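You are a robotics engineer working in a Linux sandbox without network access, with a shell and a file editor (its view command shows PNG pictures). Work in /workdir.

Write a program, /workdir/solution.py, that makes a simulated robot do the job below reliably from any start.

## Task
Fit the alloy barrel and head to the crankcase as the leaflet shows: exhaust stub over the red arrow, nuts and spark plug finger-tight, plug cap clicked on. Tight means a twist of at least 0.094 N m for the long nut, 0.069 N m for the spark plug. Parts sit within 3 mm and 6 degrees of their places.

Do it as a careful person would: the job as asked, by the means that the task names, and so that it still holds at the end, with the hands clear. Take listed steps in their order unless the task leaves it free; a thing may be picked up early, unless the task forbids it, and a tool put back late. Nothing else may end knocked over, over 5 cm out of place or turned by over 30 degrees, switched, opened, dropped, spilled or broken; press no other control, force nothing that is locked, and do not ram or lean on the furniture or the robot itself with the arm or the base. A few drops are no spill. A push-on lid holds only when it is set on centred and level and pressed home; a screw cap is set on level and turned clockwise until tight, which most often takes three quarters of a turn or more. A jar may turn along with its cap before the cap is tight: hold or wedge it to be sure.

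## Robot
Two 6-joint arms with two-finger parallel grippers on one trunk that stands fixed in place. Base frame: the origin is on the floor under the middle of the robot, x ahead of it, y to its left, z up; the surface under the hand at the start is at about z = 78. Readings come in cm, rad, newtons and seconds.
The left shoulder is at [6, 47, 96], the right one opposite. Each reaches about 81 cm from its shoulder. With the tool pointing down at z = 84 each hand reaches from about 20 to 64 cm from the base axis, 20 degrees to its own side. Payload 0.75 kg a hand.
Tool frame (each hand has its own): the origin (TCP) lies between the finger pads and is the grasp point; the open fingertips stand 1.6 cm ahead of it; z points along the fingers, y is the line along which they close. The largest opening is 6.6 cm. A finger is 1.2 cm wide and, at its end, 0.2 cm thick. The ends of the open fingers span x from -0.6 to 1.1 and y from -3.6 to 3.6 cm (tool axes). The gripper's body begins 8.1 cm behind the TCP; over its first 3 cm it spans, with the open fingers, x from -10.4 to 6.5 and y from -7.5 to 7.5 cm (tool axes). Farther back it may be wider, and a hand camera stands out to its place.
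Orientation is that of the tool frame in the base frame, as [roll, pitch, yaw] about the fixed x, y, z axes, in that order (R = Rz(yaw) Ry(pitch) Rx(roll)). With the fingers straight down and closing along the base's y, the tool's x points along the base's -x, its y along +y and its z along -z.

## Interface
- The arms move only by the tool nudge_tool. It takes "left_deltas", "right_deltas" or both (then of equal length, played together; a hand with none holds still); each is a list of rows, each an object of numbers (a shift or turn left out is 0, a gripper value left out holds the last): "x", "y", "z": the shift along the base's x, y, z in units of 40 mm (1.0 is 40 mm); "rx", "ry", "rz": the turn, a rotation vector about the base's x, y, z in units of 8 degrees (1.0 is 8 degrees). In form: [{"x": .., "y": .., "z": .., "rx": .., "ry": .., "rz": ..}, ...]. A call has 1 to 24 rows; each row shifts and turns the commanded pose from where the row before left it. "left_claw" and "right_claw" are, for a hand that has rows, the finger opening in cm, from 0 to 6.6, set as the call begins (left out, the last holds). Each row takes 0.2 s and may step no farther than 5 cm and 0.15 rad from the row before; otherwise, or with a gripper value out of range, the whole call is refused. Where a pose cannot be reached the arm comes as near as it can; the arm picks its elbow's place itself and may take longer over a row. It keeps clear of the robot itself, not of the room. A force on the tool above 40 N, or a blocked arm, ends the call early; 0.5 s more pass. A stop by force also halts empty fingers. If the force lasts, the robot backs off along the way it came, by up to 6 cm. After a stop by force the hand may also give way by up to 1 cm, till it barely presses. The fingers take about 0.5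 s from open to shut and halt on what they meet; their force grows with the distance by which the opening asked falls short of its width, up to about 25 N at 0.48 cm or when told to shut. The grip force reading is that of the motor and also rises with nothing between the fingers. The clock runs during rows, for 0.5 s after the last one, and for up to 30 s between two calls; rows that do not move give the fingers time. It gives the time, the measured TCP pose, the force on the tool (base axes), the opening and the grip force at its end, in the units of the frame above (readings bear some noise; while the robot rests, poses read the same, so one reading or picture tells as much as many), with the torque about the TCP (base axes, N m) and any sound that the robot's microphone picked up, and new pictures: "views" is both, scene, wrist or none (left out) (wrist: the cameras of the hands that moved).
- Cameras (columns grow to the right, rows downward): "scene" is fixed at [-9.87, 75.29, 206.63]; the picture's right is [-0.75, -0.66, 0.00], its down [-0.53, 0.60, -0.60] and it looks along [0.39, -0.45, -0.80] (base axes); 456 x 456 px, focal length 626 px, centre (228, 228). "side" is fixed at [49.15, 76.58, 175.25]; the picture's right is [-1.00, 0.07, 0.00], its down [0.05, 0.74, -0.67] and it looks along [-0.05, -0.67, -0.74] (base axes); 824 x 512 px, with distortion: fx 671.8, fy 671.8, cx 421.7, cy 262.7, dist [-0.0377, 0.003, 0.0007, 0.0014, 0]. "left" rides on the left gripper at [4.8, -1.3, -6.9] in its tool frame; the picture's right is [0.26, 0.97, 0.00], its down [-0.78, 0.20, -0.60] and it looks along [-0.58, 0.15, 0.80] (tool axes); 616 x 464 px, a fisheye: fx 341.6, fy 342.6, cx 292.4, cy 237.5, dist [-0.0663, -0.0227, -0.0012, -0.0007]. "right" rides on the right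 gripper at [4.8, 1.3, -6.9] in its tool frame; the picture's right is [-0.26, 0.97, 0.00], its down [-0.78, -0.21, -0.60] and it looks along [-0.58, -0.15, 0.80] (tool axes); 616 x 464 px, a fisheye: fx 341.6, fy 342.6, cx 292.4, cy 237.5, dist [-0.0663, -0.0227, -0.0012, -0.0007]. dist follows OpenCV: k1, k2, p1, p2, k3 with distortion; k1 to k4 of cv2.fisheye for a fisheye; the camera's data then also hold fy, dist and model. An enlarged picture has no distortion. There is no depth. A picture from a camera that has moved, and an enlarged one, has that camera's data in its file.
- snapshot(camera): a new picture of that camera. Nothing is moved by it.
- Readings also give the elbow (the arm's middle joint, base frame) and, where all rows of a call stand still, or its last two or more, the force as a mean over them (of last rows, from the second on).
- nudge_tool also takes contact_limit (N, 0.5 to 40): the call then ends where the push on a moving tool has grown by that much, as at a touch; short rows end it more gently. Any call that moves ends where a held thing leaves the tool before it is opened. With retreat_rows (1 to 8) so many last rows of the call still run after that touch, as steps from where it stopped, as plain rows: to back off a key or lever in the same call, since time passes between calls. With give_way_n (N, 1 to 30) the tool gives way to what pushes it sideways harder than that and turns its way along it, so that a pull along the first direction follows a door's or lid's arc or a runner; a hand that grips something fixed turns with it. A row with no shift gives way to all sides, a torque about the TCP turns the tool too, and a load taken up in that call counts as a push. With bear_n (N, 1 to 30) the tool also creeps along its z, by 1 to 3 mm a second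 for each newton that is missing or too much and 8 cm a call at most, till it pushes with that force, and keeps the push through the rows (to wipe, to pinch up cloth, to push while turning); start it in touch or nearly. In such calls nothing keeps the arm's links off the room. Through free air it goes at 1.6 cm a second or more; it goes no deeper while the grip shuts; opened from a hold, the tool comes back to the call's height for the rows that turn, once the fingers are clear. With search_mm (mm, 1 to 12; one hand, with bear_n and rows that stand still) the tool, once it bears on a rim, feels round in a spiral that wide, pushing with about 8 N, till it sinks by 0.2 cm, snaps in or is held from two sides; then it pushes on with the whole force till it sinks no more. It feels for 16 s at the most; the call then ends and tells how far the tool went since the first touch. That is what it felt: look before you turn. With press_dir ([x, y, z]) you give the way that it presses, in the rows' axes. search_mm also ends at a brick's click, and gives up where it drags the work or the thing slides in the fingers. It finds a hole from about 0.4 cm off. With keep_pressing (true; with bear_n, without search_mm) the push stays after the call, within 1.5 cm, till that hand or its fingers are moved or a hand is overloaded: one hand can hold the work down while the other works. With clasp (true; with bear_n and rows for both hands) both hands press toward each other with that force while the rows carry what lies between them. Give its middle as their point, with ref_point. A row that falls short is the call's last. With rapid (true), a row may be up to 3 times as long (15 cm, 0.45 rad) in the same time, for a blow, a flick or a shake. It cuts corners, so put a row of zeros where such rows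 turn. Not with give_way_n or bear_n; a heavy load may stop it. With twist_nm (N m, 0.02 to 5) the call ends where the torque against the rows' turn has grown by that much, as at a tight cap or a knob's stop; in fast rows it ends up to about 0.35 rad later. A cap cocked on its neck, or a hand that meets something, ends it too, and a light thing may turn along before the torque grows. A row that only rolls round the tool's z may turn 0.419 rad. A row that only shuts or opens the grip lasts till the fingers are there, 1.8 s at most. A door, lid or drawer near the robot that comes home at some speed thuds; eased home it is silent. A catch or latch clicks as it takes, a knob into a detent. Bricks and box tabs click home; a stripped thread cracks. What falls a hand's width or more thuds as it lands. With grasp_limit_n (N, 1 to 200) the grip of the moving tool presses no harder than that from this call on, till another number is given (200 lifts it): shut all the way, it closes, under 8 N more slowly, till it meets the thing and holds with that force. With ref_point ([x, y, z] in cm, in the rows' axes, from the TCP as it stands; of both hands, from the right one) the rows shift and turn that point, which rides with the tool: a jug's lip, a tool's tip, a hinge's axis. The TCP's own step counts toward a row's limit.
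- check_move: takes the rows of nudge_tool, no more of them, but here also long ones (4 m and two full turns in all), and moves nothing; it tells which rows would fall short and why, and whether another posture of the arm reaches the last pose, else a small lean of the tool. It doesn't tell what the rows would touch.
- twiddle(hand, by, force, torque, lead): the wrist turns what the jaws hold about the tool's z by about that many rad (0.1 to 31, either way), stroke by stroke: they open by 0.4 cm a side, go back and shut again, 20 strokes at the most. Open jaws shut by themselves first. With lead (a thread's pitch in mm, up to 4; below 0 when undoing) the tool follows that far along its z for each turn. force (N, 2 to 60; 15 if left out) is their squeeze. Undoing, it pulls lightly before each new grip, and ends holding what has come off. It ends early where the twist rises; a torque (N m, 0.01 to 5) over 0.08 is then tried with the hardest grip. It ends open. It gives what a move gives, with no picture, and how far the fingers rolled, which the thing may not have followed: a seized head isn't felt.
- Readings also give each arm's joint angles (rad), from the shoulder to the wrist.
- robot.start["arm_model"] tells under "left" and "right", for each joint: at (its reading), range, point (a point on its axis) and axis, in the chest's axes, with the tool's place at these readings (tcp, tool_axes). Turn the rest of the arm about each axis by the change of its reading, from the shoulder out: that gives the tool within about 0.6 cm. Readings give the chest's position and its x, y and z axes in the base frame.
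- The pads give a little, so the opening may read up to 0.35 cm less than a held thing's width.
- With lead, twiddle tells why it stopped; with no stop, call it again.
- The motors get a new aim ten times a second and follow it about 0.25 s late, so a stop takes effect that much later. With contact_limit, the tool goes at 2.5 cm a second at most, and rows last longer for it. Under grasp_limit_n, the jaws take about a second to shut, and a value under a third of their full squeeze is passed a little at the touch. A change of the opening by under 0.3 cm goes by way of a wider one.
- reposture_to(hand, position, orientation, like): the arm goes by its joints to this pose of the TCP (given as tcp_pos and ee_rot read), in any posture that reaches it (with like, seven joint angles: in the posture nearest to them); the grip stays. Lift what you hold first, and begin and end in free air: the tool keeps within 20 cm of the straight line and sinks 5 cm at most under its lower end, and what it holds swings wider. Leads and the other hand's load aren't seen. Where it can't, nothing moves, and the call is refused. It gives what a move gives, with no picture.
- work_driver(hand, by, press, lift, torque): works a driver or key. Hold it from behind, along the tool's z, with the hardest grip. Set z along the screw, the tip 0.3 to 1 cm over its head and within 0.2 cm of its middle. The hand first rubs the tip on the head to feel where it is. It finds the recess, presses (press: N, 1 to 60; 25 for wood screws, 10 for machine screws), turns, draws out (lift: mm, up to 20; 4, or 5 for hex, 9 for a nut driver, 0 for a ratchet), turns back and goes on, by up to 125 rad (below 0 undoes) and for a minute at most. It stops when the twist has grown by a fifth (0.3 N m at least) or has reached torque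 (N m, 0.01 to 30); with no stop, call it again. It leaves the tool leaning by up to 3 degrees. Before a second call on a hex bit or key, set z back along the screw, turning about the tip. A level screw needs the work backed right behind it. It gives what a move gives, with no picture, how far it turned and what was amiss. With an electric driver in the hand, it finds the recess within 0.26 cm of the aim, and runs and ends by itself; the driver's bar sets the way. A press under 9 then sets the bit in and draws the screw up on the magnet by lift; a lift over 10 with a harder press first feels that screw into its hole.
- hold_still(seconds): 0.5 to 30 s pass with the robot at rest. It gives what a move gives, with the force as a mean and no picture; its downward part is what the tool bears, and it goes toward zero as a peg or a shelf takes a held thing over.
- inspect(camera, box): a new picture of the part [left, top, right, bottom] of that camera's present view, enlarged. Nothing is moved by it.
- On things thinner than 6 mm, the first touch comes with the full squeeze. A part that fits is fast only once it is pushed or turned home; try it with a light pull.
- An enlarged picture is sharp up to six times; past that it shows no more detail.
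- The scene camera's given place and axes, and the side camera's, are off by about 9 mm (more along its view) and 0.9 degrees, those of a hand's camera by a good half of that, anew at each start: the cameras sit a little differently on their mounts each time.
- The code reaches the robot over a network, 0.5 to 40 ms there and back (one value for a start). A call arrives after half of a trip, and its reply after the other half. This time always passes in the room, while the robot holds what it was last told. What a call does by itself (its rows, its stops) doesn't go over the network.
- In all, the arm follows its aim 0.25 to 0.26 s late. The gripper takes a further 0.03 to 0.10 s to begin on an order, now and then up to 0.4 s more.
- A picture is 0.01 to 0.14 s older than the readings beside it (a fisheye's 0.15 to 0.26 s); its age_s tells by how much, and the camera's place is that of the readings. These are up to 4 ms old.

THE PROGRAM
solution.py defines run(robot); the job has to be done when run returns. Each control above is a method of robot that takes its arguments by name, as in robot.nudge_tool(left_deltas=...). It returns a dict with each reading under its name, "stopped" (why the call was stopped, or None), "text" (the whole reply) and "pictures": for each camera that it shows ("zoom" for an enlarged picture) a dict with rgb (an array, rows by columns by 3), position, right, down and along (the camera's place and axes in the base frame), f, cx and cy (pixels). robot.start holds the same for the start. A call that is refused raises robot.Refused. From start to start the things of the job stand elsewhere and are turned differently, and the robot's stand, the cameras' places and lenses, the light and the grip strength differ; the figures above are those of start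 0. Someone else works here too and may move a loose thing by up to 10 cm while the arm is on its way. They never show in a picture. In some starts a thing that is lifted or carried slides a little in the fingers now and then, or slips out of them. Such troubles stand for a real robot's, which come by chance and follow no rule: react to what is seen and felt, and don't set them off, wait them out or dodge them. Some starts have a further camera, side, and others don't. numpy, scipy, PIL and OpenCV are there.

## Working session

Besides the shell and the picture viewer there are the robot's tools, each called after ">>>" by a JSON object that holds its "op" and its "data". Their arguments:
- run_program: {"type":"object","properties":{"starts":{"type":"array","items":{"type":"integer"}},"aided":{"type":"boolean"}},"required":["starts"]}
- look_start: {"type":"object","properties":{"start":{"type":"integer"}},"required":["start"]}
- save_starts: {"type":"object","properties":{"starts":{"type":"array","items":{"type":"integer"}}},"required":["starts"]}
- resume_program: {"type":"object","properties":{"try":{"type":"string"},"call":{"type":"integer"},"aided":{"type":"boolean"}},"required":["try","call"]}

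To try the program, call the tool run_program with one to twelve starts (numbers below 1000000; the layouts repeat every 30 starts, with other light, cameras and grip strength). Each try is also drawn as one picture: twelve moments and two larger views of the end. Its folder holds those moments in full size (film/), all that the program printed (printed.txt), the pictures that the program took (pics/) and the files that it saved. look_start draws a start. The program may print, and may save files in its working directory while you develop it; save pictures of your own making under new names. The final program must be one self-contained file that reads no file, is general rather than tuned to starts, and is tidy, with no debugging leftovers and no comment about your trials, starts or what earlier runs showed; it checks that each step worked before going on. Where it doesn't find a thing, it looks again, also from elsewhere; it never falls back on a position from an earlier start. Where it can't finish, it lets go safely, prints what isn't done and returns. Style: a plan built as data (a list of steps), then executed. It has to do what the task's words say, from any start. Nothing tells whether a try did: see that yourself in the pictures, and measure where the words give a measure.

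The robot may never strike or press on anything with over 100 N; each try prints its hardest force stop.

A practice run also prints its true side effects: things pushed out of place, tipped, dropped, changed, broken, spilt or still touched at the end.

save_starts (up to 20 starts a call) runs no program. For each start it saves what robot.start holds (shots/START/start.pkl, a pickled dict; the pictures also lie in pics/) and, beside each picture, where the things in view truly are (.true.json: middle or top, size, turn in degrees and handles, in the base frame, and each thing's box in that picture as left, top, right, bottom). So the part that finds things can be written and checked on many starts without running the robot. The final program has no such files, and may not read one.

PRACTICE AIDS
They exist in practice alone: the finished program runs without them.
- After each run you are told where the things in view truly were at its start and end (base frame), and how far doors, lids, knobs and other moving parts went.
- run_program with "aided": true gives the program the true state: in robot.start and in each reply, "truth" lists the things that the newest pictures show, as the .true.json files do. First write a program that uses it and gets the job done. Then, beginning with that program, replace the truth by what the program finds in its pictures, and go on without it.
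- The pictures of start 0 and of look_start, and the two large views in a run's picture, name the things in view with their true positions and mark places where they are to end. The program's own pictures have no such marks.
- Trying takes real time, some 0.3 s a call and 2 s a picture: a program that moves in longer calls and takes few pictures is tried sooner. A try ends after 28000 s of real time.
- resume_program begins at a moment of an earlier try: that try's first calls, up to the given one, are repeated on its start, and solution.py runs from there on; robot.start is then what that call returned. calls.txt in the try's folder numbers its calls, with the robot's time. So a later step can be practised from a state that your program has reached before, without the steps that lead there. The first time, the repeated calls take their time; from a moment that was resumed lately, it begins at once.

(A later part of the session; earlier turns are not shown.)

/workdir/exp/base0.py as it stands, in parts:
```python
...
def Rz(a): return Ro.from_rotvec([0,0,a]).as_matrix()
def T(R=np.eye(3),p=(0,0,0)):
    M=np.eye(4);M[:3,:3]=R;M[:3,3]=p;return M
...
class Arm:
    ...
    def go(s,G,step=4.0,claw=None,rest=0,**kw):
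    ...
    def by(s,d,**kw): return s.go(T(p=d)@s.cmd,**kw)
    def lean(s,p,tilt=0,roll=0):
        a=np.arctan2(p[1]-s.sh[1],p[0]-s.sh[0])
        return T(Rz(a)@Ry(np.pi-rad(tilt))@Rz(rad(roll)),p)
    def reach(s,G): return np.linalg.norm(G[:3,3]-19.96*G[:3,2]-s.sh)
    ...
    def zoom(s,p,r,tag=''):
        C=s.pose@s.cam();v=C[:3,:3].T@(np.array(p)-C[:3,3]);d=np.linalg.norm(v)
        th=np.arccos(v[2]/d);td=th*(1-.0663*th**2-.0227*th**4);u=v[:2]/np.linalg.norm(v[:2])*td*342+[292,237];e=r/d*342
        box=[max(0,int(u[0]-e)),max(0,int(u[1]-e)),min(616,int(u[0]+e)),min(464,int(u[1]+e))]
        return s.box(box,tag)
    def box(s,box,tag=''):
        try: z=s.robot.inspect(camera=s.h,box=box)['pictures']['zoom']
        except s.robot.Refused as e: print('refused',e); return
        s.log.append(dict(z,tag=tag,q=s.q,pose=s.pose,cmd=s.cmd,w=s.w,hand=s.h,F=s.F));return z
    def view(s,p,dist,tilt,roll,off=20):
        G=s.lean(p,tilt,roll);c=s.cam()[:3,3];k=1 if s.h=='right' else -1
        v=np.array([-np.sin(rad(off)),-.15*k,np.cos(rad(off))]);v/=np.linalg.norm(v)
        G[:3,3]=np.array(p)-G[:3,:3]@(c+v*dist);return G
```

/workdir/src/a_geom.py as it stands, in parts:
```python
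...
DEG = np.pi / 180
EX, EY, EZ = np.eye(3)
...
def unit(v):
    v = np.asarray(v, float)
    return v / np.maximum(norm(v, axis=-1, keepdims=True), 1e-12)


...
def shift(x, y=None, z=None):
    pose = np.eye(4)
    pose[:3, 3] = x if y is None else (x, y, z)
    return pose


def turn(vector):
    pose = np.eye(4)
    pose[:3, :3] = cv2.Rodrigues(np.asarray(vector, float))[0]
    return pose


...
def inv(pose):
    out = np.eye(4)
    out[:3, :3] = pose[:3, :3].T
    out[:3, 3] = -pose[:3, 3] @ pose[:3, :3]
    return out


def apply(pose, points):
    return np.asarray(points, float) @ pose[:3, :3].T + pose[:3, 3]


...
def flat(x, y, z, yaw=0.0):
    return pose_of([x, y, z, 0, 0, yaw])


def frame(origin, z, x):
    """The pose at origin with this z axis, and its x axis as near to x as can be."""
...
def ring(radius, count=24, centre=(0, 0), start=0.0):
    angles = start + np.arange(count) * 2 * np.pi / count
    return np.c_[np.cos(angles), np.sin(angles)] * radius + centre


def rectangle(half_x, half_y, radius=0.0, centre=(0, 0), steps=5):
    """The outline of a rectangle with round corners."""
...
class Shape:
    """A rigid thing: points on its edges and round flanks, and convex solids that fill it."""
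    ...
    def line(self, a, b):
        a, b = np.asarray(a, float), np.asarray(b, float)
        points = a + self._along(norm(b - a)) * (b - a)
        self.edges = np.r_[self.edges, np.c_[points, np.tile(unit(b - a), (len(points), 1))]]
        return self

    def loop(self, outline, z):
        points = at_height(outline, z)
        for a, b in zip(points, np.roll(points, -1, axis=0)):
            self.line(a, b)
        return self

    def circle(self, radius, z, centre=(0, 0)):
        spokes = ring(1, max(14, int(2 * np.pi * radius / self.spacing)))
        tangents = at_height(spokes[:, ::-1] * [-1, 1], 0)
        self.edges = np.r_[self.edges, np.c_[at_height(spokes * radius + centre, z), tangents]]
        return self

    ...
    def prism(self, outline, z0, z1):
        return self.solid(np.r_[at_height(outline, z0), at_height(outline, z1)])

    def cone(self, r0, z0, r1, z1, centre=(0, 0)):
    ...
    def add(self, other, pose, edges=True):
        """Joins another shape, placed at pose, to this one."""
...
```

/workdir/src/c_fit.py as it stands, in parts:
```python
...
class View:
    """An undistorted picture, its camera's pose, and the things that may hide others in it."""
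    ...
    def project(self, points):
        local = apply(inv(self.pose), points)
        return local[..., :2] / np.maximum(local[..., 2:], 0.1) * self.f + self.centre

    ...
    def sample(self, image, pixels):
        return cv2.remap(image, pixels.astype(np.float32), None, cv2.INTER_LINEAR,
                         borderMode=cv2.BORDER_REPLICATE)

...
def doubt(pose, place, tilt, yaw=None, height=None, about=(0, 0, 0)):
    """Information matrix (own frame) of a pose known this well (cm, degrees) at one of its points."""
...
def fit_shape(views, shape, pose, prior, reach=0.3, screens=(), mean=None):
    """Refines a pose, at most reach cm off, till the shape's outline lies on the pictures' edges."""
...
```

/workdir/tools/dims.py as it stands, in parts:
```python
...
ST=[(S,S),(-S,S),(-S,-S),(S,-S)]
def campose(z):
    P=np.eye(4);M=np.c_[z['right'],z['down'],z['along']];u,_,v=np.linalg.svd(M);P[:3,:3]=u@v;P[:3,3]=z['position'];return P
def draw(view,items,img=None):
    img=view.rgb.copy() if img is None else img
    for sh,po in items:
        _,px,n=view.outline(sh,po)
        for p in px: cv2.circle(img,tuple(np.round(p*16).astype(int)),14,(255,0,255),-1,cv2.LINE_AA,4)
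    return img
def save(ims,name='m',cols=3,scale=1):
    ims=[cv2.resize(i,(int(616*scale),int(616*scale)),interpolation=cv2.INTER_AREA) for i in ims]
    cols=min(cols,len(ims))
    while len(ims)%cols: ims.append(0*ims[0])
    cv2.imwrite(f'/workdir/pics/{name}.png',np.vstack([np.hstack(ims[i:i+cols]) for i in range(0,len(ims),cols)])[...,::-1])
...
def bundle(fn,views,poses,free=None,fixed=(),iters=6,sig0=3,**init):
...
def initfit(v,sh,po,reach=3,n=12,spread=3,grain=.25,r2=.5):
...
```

View /workdir/pics/m.png

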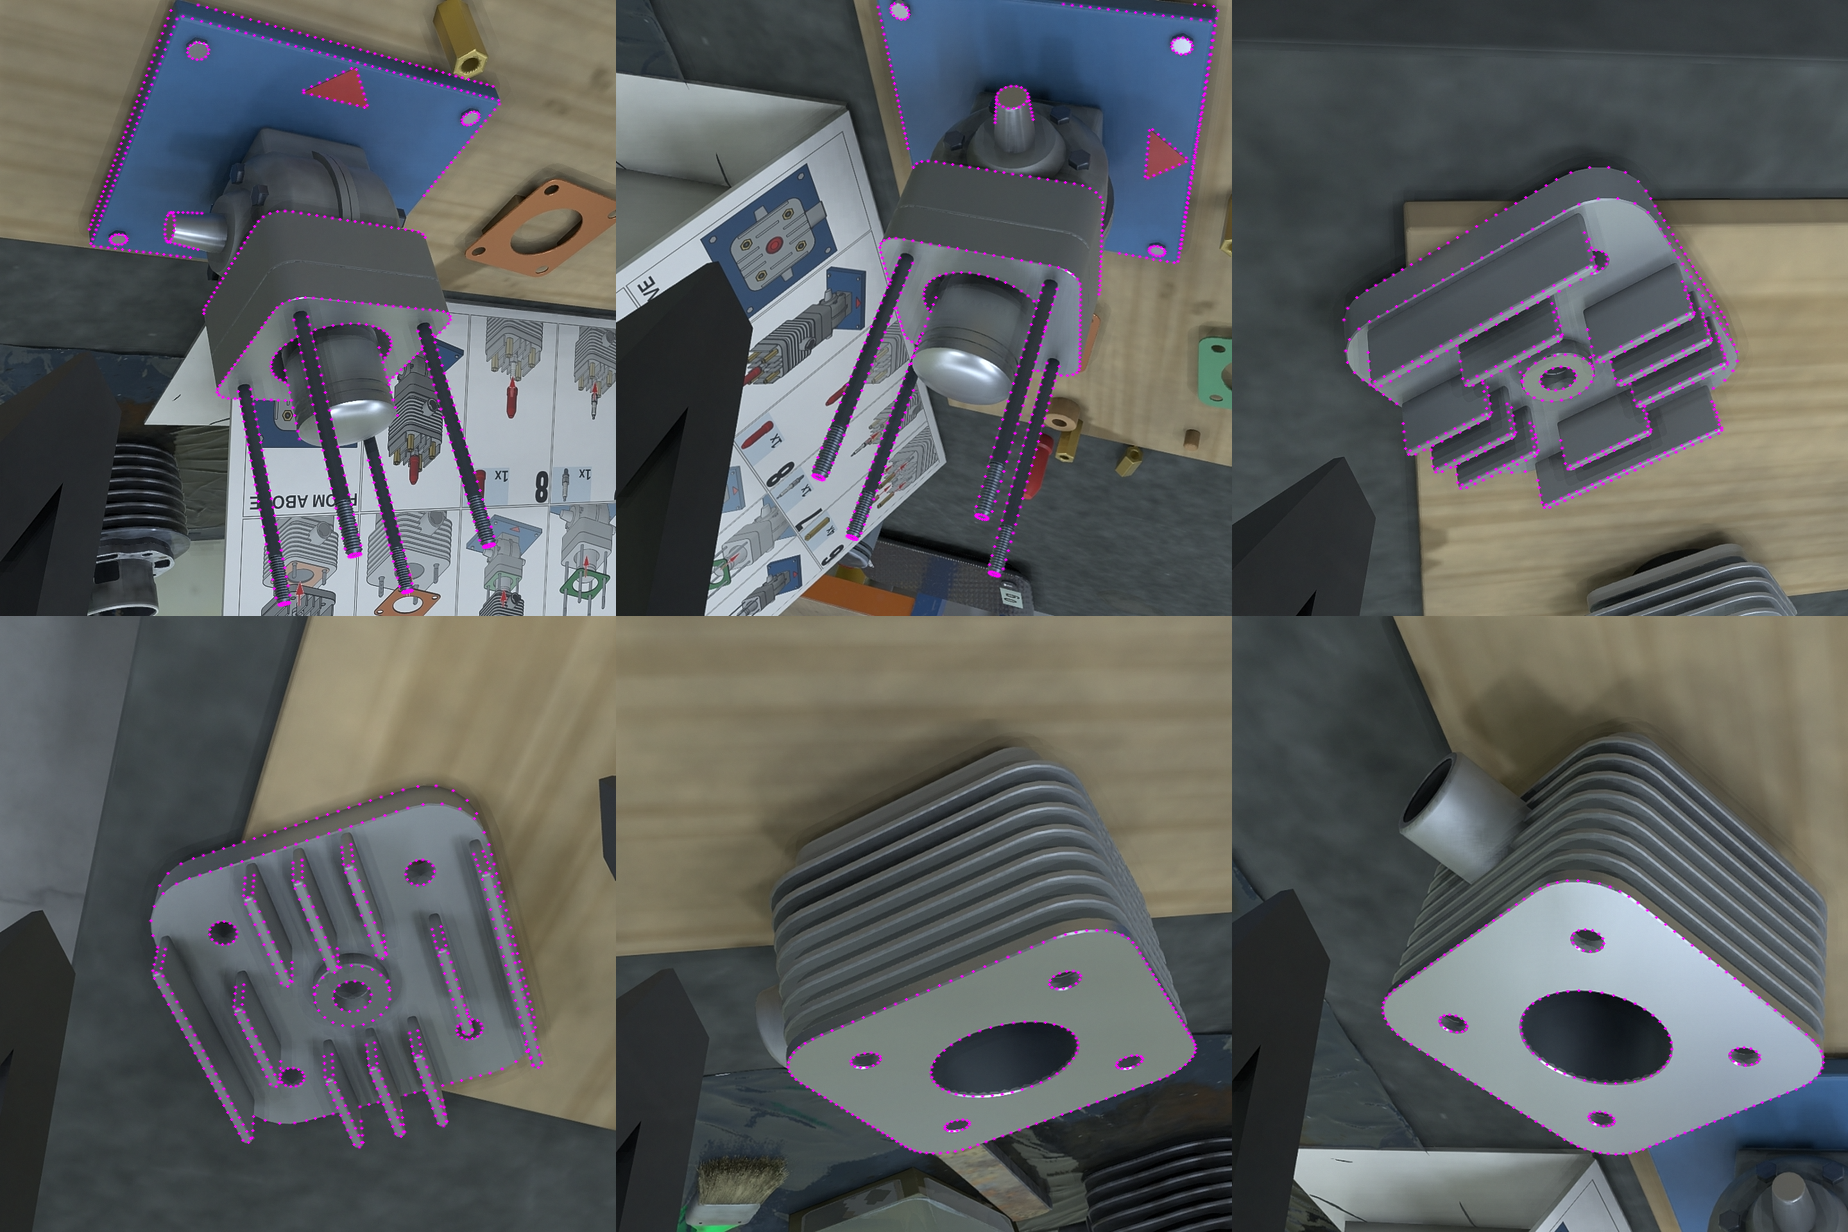

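```bash
cd /workdir; cat exp/base0.py > solution.py; cat >> solution.py <<'E'
def run(robot):
    L,R=Arm(robot,'left'),Arm(robot,'right')
    tr=robot.start['truth']; tr=tr['things'] if isinstance(tr,dict) else tr
    th={t['name']:t for t in tr}
    rng=np.random.default_rng(1)
    for A,B,names in ((R,L,['crankcase','cylinder head','alloy barrel','crankcase']),(L,R,['crankcase','base gasket','copper head gasket','crankcase'])):
        B.go(B.lean([28,B.sh[1]*.9,108]))
        for name in names:
            p=np.array(th[name]['centre']);n=0
            while n<8:
                v=(rng.uniform(24,42),rng.uniform(-5,50),rng.uniform(-100,100),rng.uniform(10,38))
                G=A.view(p,*v);G=T(p=p)@T(Rz(rng.normal(0,.25)))@T(p=-p)@G
                if not 30<A.reach(G)<59 or G[2,3]<104: continue
                n+=1
                A.go(G,rest=2);A.zoom(p,13 if name=='crankcase' else 9,name)
        p=np.array(th['crankcase']['centre'])
        A.go(A.view(p,34,30,0,25),rest=2);A.zoom(p,13,'crankcase')
        for d in ([1,0,0],[-1,0,0],[0,1,0],[0,-1,0],[0,0,1],[0,0,-1]):
            A.by(np.array(d)*1.5,rest=2);A.zoom(p,13,'crankcase')
        b=np.array(th['engine parts board']['centre'])
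        A.go(A.lean(b+[-12,-14 if A is R else 20,26],10))
        A.go(A.lean(b+[-12,-14 if A is R else 20,12],5))
        for w in (6.6,4.5,2.5,1.0):
            A.go(A.cmd,claw=w,rest=4);A.box([140,90,460,330],'fingers')
        A.by([0,0,14],claw=6.6)
    L.go(L.lean([28,40,108]))
    p=np.array(th['alloy barrel']['centre'])
    for tilt,az in ((48,0),(52,-.4),(42,.3)):
        G=R.view(p,38,tilt,0,30);G=T(p=p)@T(Rz(az))@T(p=-p)@G
        print(G[:3,3],R.reach(G))
        if R.reach(G)>14 and G[2,3]>87:
            R.go(T(p=[0,0,6])@G);R.go(G,rest=2);R.zoom(p,10,'alloy barrel')
    pickle.dump((tr,R.log+L.log),open('log.pkl','wb'))
E
```

```text
(no output)
```

>>> {"op": "run_program", "data": {"starts": [29,19,28], "aided": true}}

```text
start 29: the program ran to its end; ended at 216 s after 187 calls; force stops 1, the hardest at 42 N; side effects: none; picture: runs/007_start29/film.png
truly, at the start (base frame, cm): crankcase middle [49.0, -6.0, 89.2], turned -90.0 degrees; base gasket middle [36.2, 11.5, 80.1], turned -84.0 degrees; alloy barrel middle [55.7, -28.1, 83.2], turned 59.0 degrees; copper head gasket middle [50.0, 11.0, 80.0], turned -98.0 degrees; cylinder head middle [35.1, -34.4, 80.7], turned 112.0 degrees; long nut middle [33.7, -11.7, 80.7], turned -169.0 degrees; long nut middle [49.7, 27.6, 79.5], turned -103.0 degrees; long nut middle [27.5, 3.1, 79.5], turned 37.0 degrees; long nut middle [28.3, 14.7, 79.5], turned 35.0 degrees; spark plug middle [37.9, 24.0, 82.4], turned 170.0 degrees; plug cap middle [53.7, 27.8, 80.5], turned 120.0 degrees; engine parts board middle [44.0, -6.0, 79.3], turned -90.0 degrees; engine leaflet middle [69.0, 16.9, 91.3], turned -91.0 degrees
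truly, at the end (base frame, cm): crankcase middle [49.0, -6.0, 89.2], turned -90.0 degrees; base gasket middle [36.2, 11.5, 80.1], turned -84.0 degrees; alloy barrel middle [55.7, -28.1, 83.2], turned 59.0 degrees; copper head gasket middle [50.0, 11.0, 80.0], turned -98.0 degrees; cylinder head middle [35.1, -34.4, 80.7], turned 112.0 degrees; long nut middle [32.6, -13.2, 79.8], turned 141.0 degrees; long nut middle [49.7, 27.6, 79.5], turned -103.0 degrees; long nut middle [27.5, 3.1, 79.5], turned 37.0 degrees; long nut middle [28.3, 14.7, 79.5], turned 35.0 degrees; spark plug middle [37.9, 24.0, 82.4], turned 170.0 degrees; plug cap middle [53.7, 27.8, 80.5], turned 120.0 degrees; engine parts board middle [44.0, -6.0, 79.3], turned -90.0 degrees; vice jaw middle [26.9, -69.0, 85.0], slid to 0.0 (shut 0.0, open 8.0); vice screw bar middle [19.5, -69.0, 82.6], turned to 0.0 degrees (shut 0.0, open 200.0)
truly, parts that move: parts scale tare button slides from 0 (shut) to 2 (open) mm: -0 at the start, -0 to -0 on the way, -0 at the end; vice jaw slides from 0 (shut) to 80 (open) mm: 0 at the start, 0 to 0 on the way, 0 at the end; vice screw bar turns from 0 (shut) to 200 (open) degrees: 0 at the start, 0 to 0 on the way, 0 at the end
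[ 27.59545504 -34.14770036  89.96332829] 13.068759791284343
[ 27.05662509 -22.71114246  87.96445432] 25.784325756960225
STOP stopped in row 7 (right hand): the force on the tool passed its limit at 42 N (the readings are from after the stop); the commanded pose is now the measured one
[ 31.31760208 -41.65184026  92.89685691] 19.098215303153783

start 19: the program ran to its end; ended at 220 s after 190 calls; force stops 0; side effects: none; picture: runs/007_start19/film.png
truly, at the start (base frame, cm): crankcase middle [54.0, -1.0, 89.2], turned -90.0 degrees; base gasket middle [41.2, 16.5, 80.1], turned -84.0 degrees; alloy barrel middle [58.7, -29.7, 83.2], turned 85.0 degrees; copper head gasket middle [55.0, 16.0, 80.0], turned -98.0 degrees; cylinder head middle [37.8, -22.4, 80.7], turned 35.0 degrees; long nut middle [57.5, -10.9, 80.7], turned 132.0 degrees; long nut middle [34.7, -5.5, 79.5], turned 87.0 degrees; long nut middle [64.1, 0.6, 79.5], turned 125.0 degrees; long nut middle [33.8, 4.9, 78.7], turned 119.0 degrees; spark plug middle [50.7, 35.0, 81.2], turned -122.0 degrees; plug cap middle [35.8, 29.3, 81.7], turned -58.0 degrees; engine parts board middle [49.0, -1.0, 79.3], turned -90.0 degrees
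truly, at the end (base frame, cm): crankcase middle [54.0, -1.1, 89.2], turned -90.0 degrees; base gasket middle [41.2, 16.5, 80.1], turned -84.0 degrees; alloy barrel middle [58.7, -29.7, 83.2], turned 85.0 degrees; copper head gasket middle [55.0, 16.0, 80.0], turned -98.0 degrees; cylinder head middle [37.8, -22.4, 80.7], turned 35.0 degrees; long nut middle [57.5, -10.9, 80.7], turned 132.0 degrees; long nut middle [34.7, -5.5, 79.5], turned 87.0 degrees; long nut middle [64.1, 0.6, 79.5], turned 125.0 degrees; long nut middle [33.8, 4.9, 78.7], turned 119.0 degrees; spark plug middle [50.7, 35.0, 81.2], turned -122.0 degrees; plug cap middle [35.8, 29.3, 81.7], turned -58.0 degrees; vice jaw middle [32.0, -64.0, 85.0], slid to 0.0 (shut 0.0, open 8.0); vice screw bar middle [24.5, -64.0, 82.6], turned to 0.0 degrees (shut 0.0, open 200.0); rag middle [70.8, -55.2, 78.3], its own corners [[59.7, -45.2, 78.3], [60.6, -65.6, 78.3], [81.1, -64.8, 78.3], [80.3, -44.4, 78.4]], 100% lying open
truly, parts that move: vice jaw slides from 0 (shut) to 80 (open) mm: 0 at the start, 0 to 0 on the way, 0 at the end; vice screw bar turns from 0 (shut) to 200 (open) degrees: 0 at the start, 0 to 0 on the way, 0 at the end
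[ 30.34612222 -34.44317847  89.96332829] 14.885672925495868
[ 30.33608891 -22.9939386   87.96445432] 27.084210355605943
[ 33.71770245 -42.11122523  92.89685691] 20.706881752197006

start 28: the program ran to its end; ended at 200 s after 188 calls; force stops 2, the hardest at 45 N; side effects: none; picture: runs/007_start28/film.png
truly, at the start (base frame, cm): crankcase middle [54.0, -16.0, 89.2], turned -90.0 degrees; base gasket middle [41.2, 1.5, 80.1], turned -84.0 degrees; alloy barrel middle [57.8, -36.4, 83.2], turned -78.0 degrees; copper head gasket middle [55.0, 1.0, 80.0], turned -98.0 degrees; cylinder head middle [41.6, -43.3, 80.7], turned 86.0 degrees; long nut middle [33.4, 10.9, 79.5], turned 144.0 degrees; long nut middle [38.0, -11.3, 80.7], turned -128.0 degrees; long nut middle [41.7, -24.1, 80.7], turned 134.0 degrees; long nut middle [63.9, -23.2, 79.5], turned 102.0 degrees; spark plug middle [56.2, 16.0, 81.2], turned 163.0 degrees; plug cap middle [49.4, 20.3, 80.5], turned 15.0 degrees; engine parts board middle [49.0, -16.0, 79.3], turned -90.0 degrees
truly, at the end (base frame, cm): crankcase middle [52.2, -16.1, 89.2], turned -91.0 degrees; base gasket middle [41.2, 1.5, 80.1], turned -84.0 degrees; alloy barrel middle [57.8, -36.4, 83.2], turned -78.0 degrees; copper head gasket middle [55.0, 1.0, 80.0], turned -98.0 degrees; cylinder head middle [41.6, -43.3, 80.7], turned 86.0 degrees; long nut middle [33.4, 10.9, 79.5], turned 144.0 degrees; long nut middle [38.0, -11.3, 80.7], turned -128.0 degrees; long nut middle [41.7, -24.1, 80.7], turned 134.0 degrees; long nut middle [63.9, -23.2, 79.5], turned 102.0 degrees; spark plug middle [56.2, 16.0, 81.2], turned 163.0 degrees; plug cap middle [49.4, 20.3, 80.5], turned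 15.0 degrees; engine parts board middle [49.0, -16.0, 79.3], turned -90.0 degrees; engine leaflet middle [72.6, 11.0, 91.3], turned -90.0 degrees; rusty flat bar middle [86.8, -29.1, 78.5], turned -152.0 degrees
truly, parts that move: parts scale tare button slides from 0 (shut) to 2 (open) mm: -0 at the start, -0 to -0 on the way, -0 at the end; vice jaw slides from 0 (shut) to 80 (open) mm: 0 at the start, 0 to 0 on the way, 0 at the end
STOP stopped in row 3 (right hand): the force on the tool passed its limit at 45 N (the readings are from after the stop); the commanded pose is now the measured one
[ 29.08864314 -37.84848688  89.96332829] 12.843321862108203
[ 30.39634008 -26.47416831  87.96445432] 25.625256021224427
STOP stopped in row 3 (right hand): the force on the tool passed its limit at 40 N (the readings are from after the stop); the commanded pose is now the measured one
[ 31.55532466 -45.85360878  92.89685691] 18.89907664753529
```

```bash
cd /workdir; cat >> tools/dims.py <<'E'
ST[:]=[(2.8,2.8),(-2.8,2.8),(-2.8,-2.8),(2.8,-2.8)]
def btop(h0=4.69,rc=1.6,bore=2.05,hole=.39):
    t=Shape(.3).loop(rectangle(h0,h0,rc),7).circle(bore,7).prism(rectangle(h0,h0,rc,steps=3),6.7,7)
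    for c in ST: t.circle(hole,7,c)
    return t
PAR={'crankcase':(case,dict(py=6.798, pt=0.853, dh=3.912, drc=0.959, dz=10.524, dz0=6.576, well=2.539, pr=1.997, pz=14.000, sr=0.265, sz=19.835, ax=1.650, ay0=4.766, ay1=6.610, bx=6.427, by=5.731, br=0.396, bz=1.139, cz=4.828, cl=6.208, cr0=0.755, cr1=0.599)),
'cylinder head':(head,dict(half=4.7, rc=1.559, t=1.138, hole=0.381, rb=1.062, zb=1.787, rh=0.534, top=2.948, ft=0.121, y1=1.300, y2=2.8, y3=4.35, a0=1.739, b0=4.58, a1=1.732, b1=4.58, b2=1.478, b3=3.28)),
'alloy barrel':(btop,{}),'base gasket':(gasket,dict(half=4.0,rc=1.0,bore=2.35,hole=.4)),'copper head gasket':(gasket,dict(half=3.6,rc=.83,bore=2.08,hole=.38))}
def truepose(t):
    p=flat(*t['centre'][:2],t['foot_top_z'][0],t['yaw']*DEG)
    if t['name']=='cylinder head': p=p@turn(EZ*90*DEG)
    if t['name']=='alloy barrel': p=p@shift(0,.65,1)
    return p
E
cat > exp/d3.py <<'E'
exec(open('/workdir/tools/dims.py').read())
out={}
SH={k:f(**p) for k,(f,p) in PAR.items()}
for run in sys.argv[1:]:
    tr,log=pickle.load(open(f'runs/{run}/log.pkl','rb'));th={t['name']:t for t in tr};res=[]
    for i,z in enumerate(log):
        if z['tag'] not in SH: continue
        v=View(z,campose(z));po=truepose(th[z['tag']])
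        f=initfit(v,SH[z['tag']],po,reach=5,n=8)
        res.append((i,f.pose,f.information,f.share))
    print(run,' '.join(f"{log[i]['tag'][:2]}{s:.2f}" for i,_,_,s in res))
    pickle.dump(res,open(f'runs/{run}/fits.pkl','wb'))
E
export OMP_NUM_THREADS=1 OPENBLAS_NUM_THREADS=1; time (python3 exp/d3.py 007_start29 & python3 exp/d3.py 007_start19 007_start28; wait)
```

```text
007_start29 cr0.91 cr0.95 cr0.89 cr0.92 cr0.93 cr0.96 cr0.94 cr0.94 cy0.89 cy0.87 cy0.44 cy0.92 cy0.84 cy0.88 cy0.21 cy0.84 al0.99 al1.00 al1.00 al1.00 al0.99 al1.00 al1.00 al1.00 cr0.90 cr0.82 cr0.83 cr0.92 cr0.87 cr0.68 cr0.94 cr0.79 cr0.84 cr0.84 cr0.87 cr0.77 cr0.86 cr0.84 cr0.83 al1.00 al0.70 cr0.95 cr0.94 cr0.87 cr0.94 cr0.94 cr0.95 cr0.89 cr0.89 ba0.70 ba0.67 ba0.64 ba0.63 ba0.65 ba0.66 ba0.66 ba0.65 co1.00 co0.98 co1.00 co0.99 co1.00 co0.99 co1.00 co1.00 cr0.93 cr0.93 cr0.88 cr0.95 cr0.92 cr0.94 cr0.90 cr0.92 cr0.93 cr0.93 cr0.94 cr0.92 cr0.92 cr0.93 cr0.92
007_start19 cr0.92 cr0.90 cr0.41 cr0.89 cr0.93 cr0.95 cr0.95 cr0.91 cy0.96 cy0.92 cy0.94 cy0.93 cy0.95 cy0.96 cy0.94 cy0.91 al0.96 al0.95 al0.28 al0.95 al0.99 al0.97 al0.94 al0.93 cr0.42 cr0.50 cr0.53 cr0.48 cr0.38 cr0.61 cr0.37 cr0.48 cr0.48 cr0.52 cr0.50 cr0.47 cr0.52 cr0.54 cr0.56 al0.49 al0.50 al1.00 cr0.95 cr0.89 cr0.90 cr0.91 cr0.94 cr0.92 cr0.92 cr0.93 ba0.66 ba0.67 ba0.64 ba0.70 ba0.66 ba0.63 ba0.64 ba0.64 co0.99 co1.00 co0.99 co1.00 co1.00 co1.00 co1.00 co1.00 cr0.91 cr0.95 cr0.91 cr0.93 cr0.93 cr0.95 cr0.90 cr0.89 cr0.93 cr0.92 cr0.93 cr0.93 cr0.93 cr0.93 cr0.93
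007_start28 cr0.96 cr0.95 cr0.95 cr0.96 cr0.96 cr0.97 cr0.90 cr0.91 cy0.94 cy0.94 cy0.92 cy0.93 cy0.91 cy0.90 cy0.46 cy0.91 al0.31 al0.31 al0.30 al0.31 al0.31 al0.28 al0.18 al0.88 cr0.97 cr0.74 cr0.76 cr0.61 cr0.27 cr0.51 cr0.90 cr0.81 cr0.50 cr0.72 cr0.71 cr0.73 cr0.74 cr0.55 cr0.78 al0.97 al0.95 cr0.81 cr0.89 cr0.87 cr0.89 cr0.87 cr0.86 cr0.93 cr0.86 ba0.67 ba0.65 ba0.65 ba0.63 ba0.69 ba0.67 ba0.64 ba0.64 co1.00 co1.00 co1.00 co1.00 co1.00 co1.00 co1.00 co1.00 cr0.89 cr0.84 cr0.89 cr0.90 cr0.92 cr0.90 cr0.88 cr0.90 cr0.89 cr0.91 cr0.90 cr0.90 cr0.90 cr0.90 cr0.90
real	0m51.796s
user	1m13.645s
sys	0m0.567s
```

```bash
cd /workdir; cat > exp/d4.py <<'E'
exec(open('/workdir/tools/dims.py').read())
data={}
for run in ['007_start29','007_start19','007_start28']:
    tr,log=pickle.load(open(f'runs/{run}/log.pkl','rb'))
    for i,p,I,s in pickle.load(open(f'runs/{run}/fits.pkl','rb')):
        z=log[i]
        if s>.85 or z['tag']=='base gasket': data.setdefault(z['tag'],[]).append((z,p))
ims=[]
for tag,l in data.items():
    l=l[::max(1,len(l)//18)];fn,par=PAR[tag]
    if tag=='base gasket': par=dict(half=3.9,rc=1,bore=2.55,hole=.4)
    vs=[View(z,campose(z)) for z,_ in l];ps=[p for _,p in l]
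    if tag=='base gasket': ps=[fit_shape([v],fn(**par),p,doubt(p,2,3),.4).pose for v,p in zip(vs,ps)]
    sh,par=bundle(fn,vs,ps,fixed=['t'] if fn is gasket else [],iters=6,sig0=2,**par)
    if 'gasket' in tag: ims.append(draw(vs[0],[(sh,ps[0])]))
for run in ['007_start19','007_start28']:
    tr,log=pickle.load(open(f'runs/{run}/log.pkl','rb'))
    ims+=[z['rgb'] for z in log if z['tag']=='alloy barrel'][-2:]
save(ims,scale=.8)
E
export OMP_NUM_THREADS=1 OPENBLAS_NUM_THREADS=1; time python3 exp/d4.py
```

```text
case px=7.437, py=6.747, pt=0.869, dh=3.895, drc=0.995, dz=10.475, dz0=6.564, well=2.515, pr=1.988, pz=14.000(±0.18), sr=0.254, sz=19.728, ax=1.655, ay0=4.726, ay1=6.562, bx=6.388, by=5.690, br=0.393, bz=1.155, cz=4.831, cl=6.174, cr0=0.751, cr1=0.588 match 0.83
head half=4.695, rc=1.596, t=1.147, hole=0.380, rb=1.066, zb=1.784, rh=0.530, top=2.942, ft=0.116, y1=1.295, y2=2.799, y3=4.347, a0=1.722, b0=4.573, a1=1.715, b1=4.572, b2=1.489, b3=3.285 match 0.83
btop h0=4.668, rc=1.534, bore=2.060, hole=0.396 match 0.88
gasket half=3.891, rc=0.993, bore=2.551, hole=0.388 match 0.89
gasket half=3.585, rc=0.803, bore=2.096, hole=0.396 match 0.89
real	0m15.173s
user	0m14.697s
sys	0m0.456s
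```

View /workdir/pics/m.png

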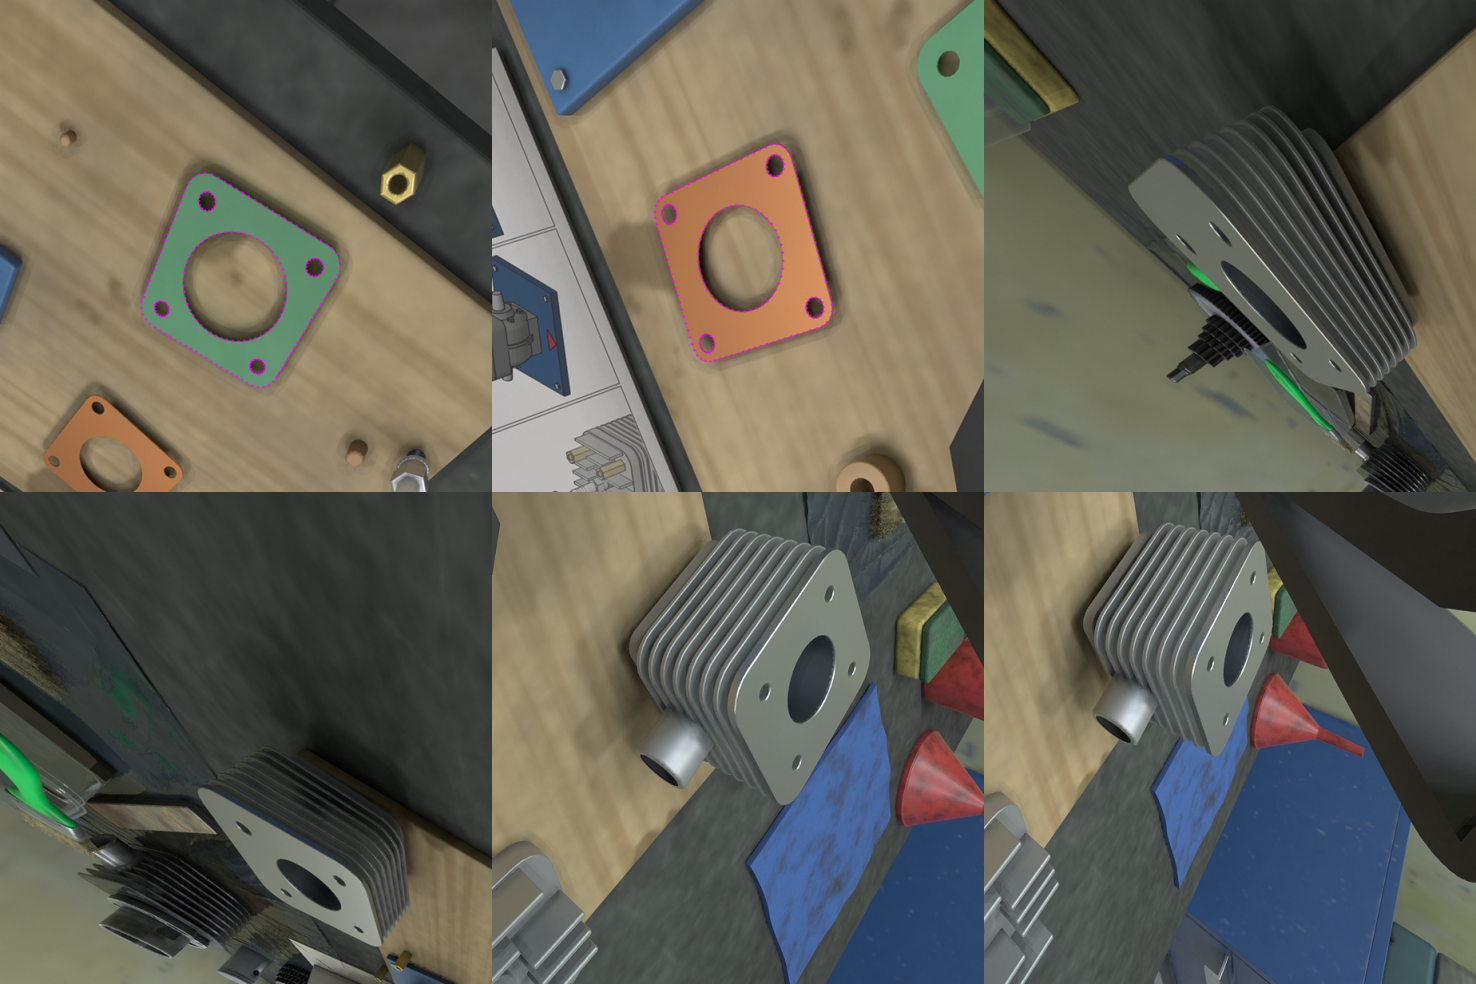

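```bash
cd /workdir; cat >> tools/dims.py <<'E'
PAR['crankcase'][1].update(px=7.437, py=6.747, pt=0.869, dh=3.895, drc=0.995, dz=10.475, dz0=6.564, well=2.515, pr=1.988, sr=0.254, sz=19.728, ax=1.655, ay0=4.726, ay1=6.562, bx=6.388, by=5.690, br=0.393, bz=1.155, cz=4.831, cl=6.174, cr0=0.751, cr1=0.588)
PAR['base gasket'][1].update(half=3.891, rc=0.993, bore=2.551, hole=0.388)
PAR['copper head gasket'][1].update(half=3.585, rc=0.803, bore=2.096, hole=0.396)
PAR['alloy barrel'][1].update(h0=4.668, rc=1.534, bore=2.060, hole=0.396)
E
cat > exp/d5.py <<'E'
exec(open('/workdir/tools/dims.py').read())
l=[]
for run in ['007_start29','007_start19','007_start28']:
    tr,log=pickle.load(open(f'runs/{run}/log.pkl','rb'))
    for i,p,I,s in pickle.load(open(f'runs/{run}/fits.pkl','rb')):
        if s>.85 and log[i]['tag']=='alloy barrel': l.append((View(log[i],campose(log[i])),p))
log=pickle.load(open('runs/005_start17/log.pkl','rb'))
l+=list(zip([View(z,campose(z)) for z in log if z['tag']=='barrel'],pickle.load(open('exp/bps.pkl','rb'))))
l.sort(key=lambda a:unit(apply(inv(a[1]),a[0].pose[:3,3]))[2]);l=l[:10]
ims=[]
for v,p in l[:3]:
    e=apply(inv(p),v.pose[:3,3]);print(e)
    d=min([unit([1,1,0]),unit([1,-1,0])],key=lambda d:abs(d@e))
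    u,z=np.meshgrid(np.arange(616)/40-7.7,11-np.arange(616)/40)
    im=v.sample(v.rgb,v.project(apply(p,u[...,None]*d+z[...,None]*EZ))).copy()
    for k in range(-1,8): cv2.line(im,(0,(11-k)*40),(615,(11-k)*40),(255,0,255),1)
    ims.append(im)
vs=[v for v,_ in l];
def barrel2(pitch=.7,h1=4.75,h2=4.8,h3=4.85,h4=4.9,h5=4.85,h6=4.8,h7=4.7,h8=4.5,ft=.22,rs=1.25,zs=2.8,ls=6.95,hb=3.9,rcb=1.0,zb=0.2,rc=1.6):
    s=btop(**PAR['alloy barrel'][1])
    for k,h in enumerate([h1,h2,h3,h4,h5,h6,h7,h8]):
        z=7-(k+1)*pitch
        s.loop(rectangle(h,h,rc),z).loop(rectangle(h,h,rc),z-ft).prism(rectangle(h,h,rc,steps=3),z-ft,z)
    s.prism(rectangle(3,3),zb,7).loop(rectangle(hb,hb,rcb),zb).prism(rectangle(hb,hb,rcb,steps=2),zb,zb+.5)
    s.add(Shape(.15).cone(rs,5.,rs,ls).circle(rs,ls).prism(ring(rs,10),3,5.),frame([0,0,zs],-EY,EX))
    return s
pickle.dump([(v.rgb,v.f,v.centre,v.pose,p) for v,p in l],open('exp/bviews.pkl','wb'))
ims+=[draw(v,[(barrel2(),p)]) for v,p in l[:3]]
save(ims,scale=1)
E
export OMP_NUM_THREADS=1 OPENBLAS_NUM_THREADS=1; python3 exp/d5.py; (python3 exp/d3.py 007_start29 & python3 exp/d3.py 007_start19 007_start28; wait) >/dev/null
```

```text
[-5.21703132 36.05444777  6.98323441]
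[-23.50355173 -12.98473005  14.39291493]
[-22.94228964  15.28914194  19.81006519]
```

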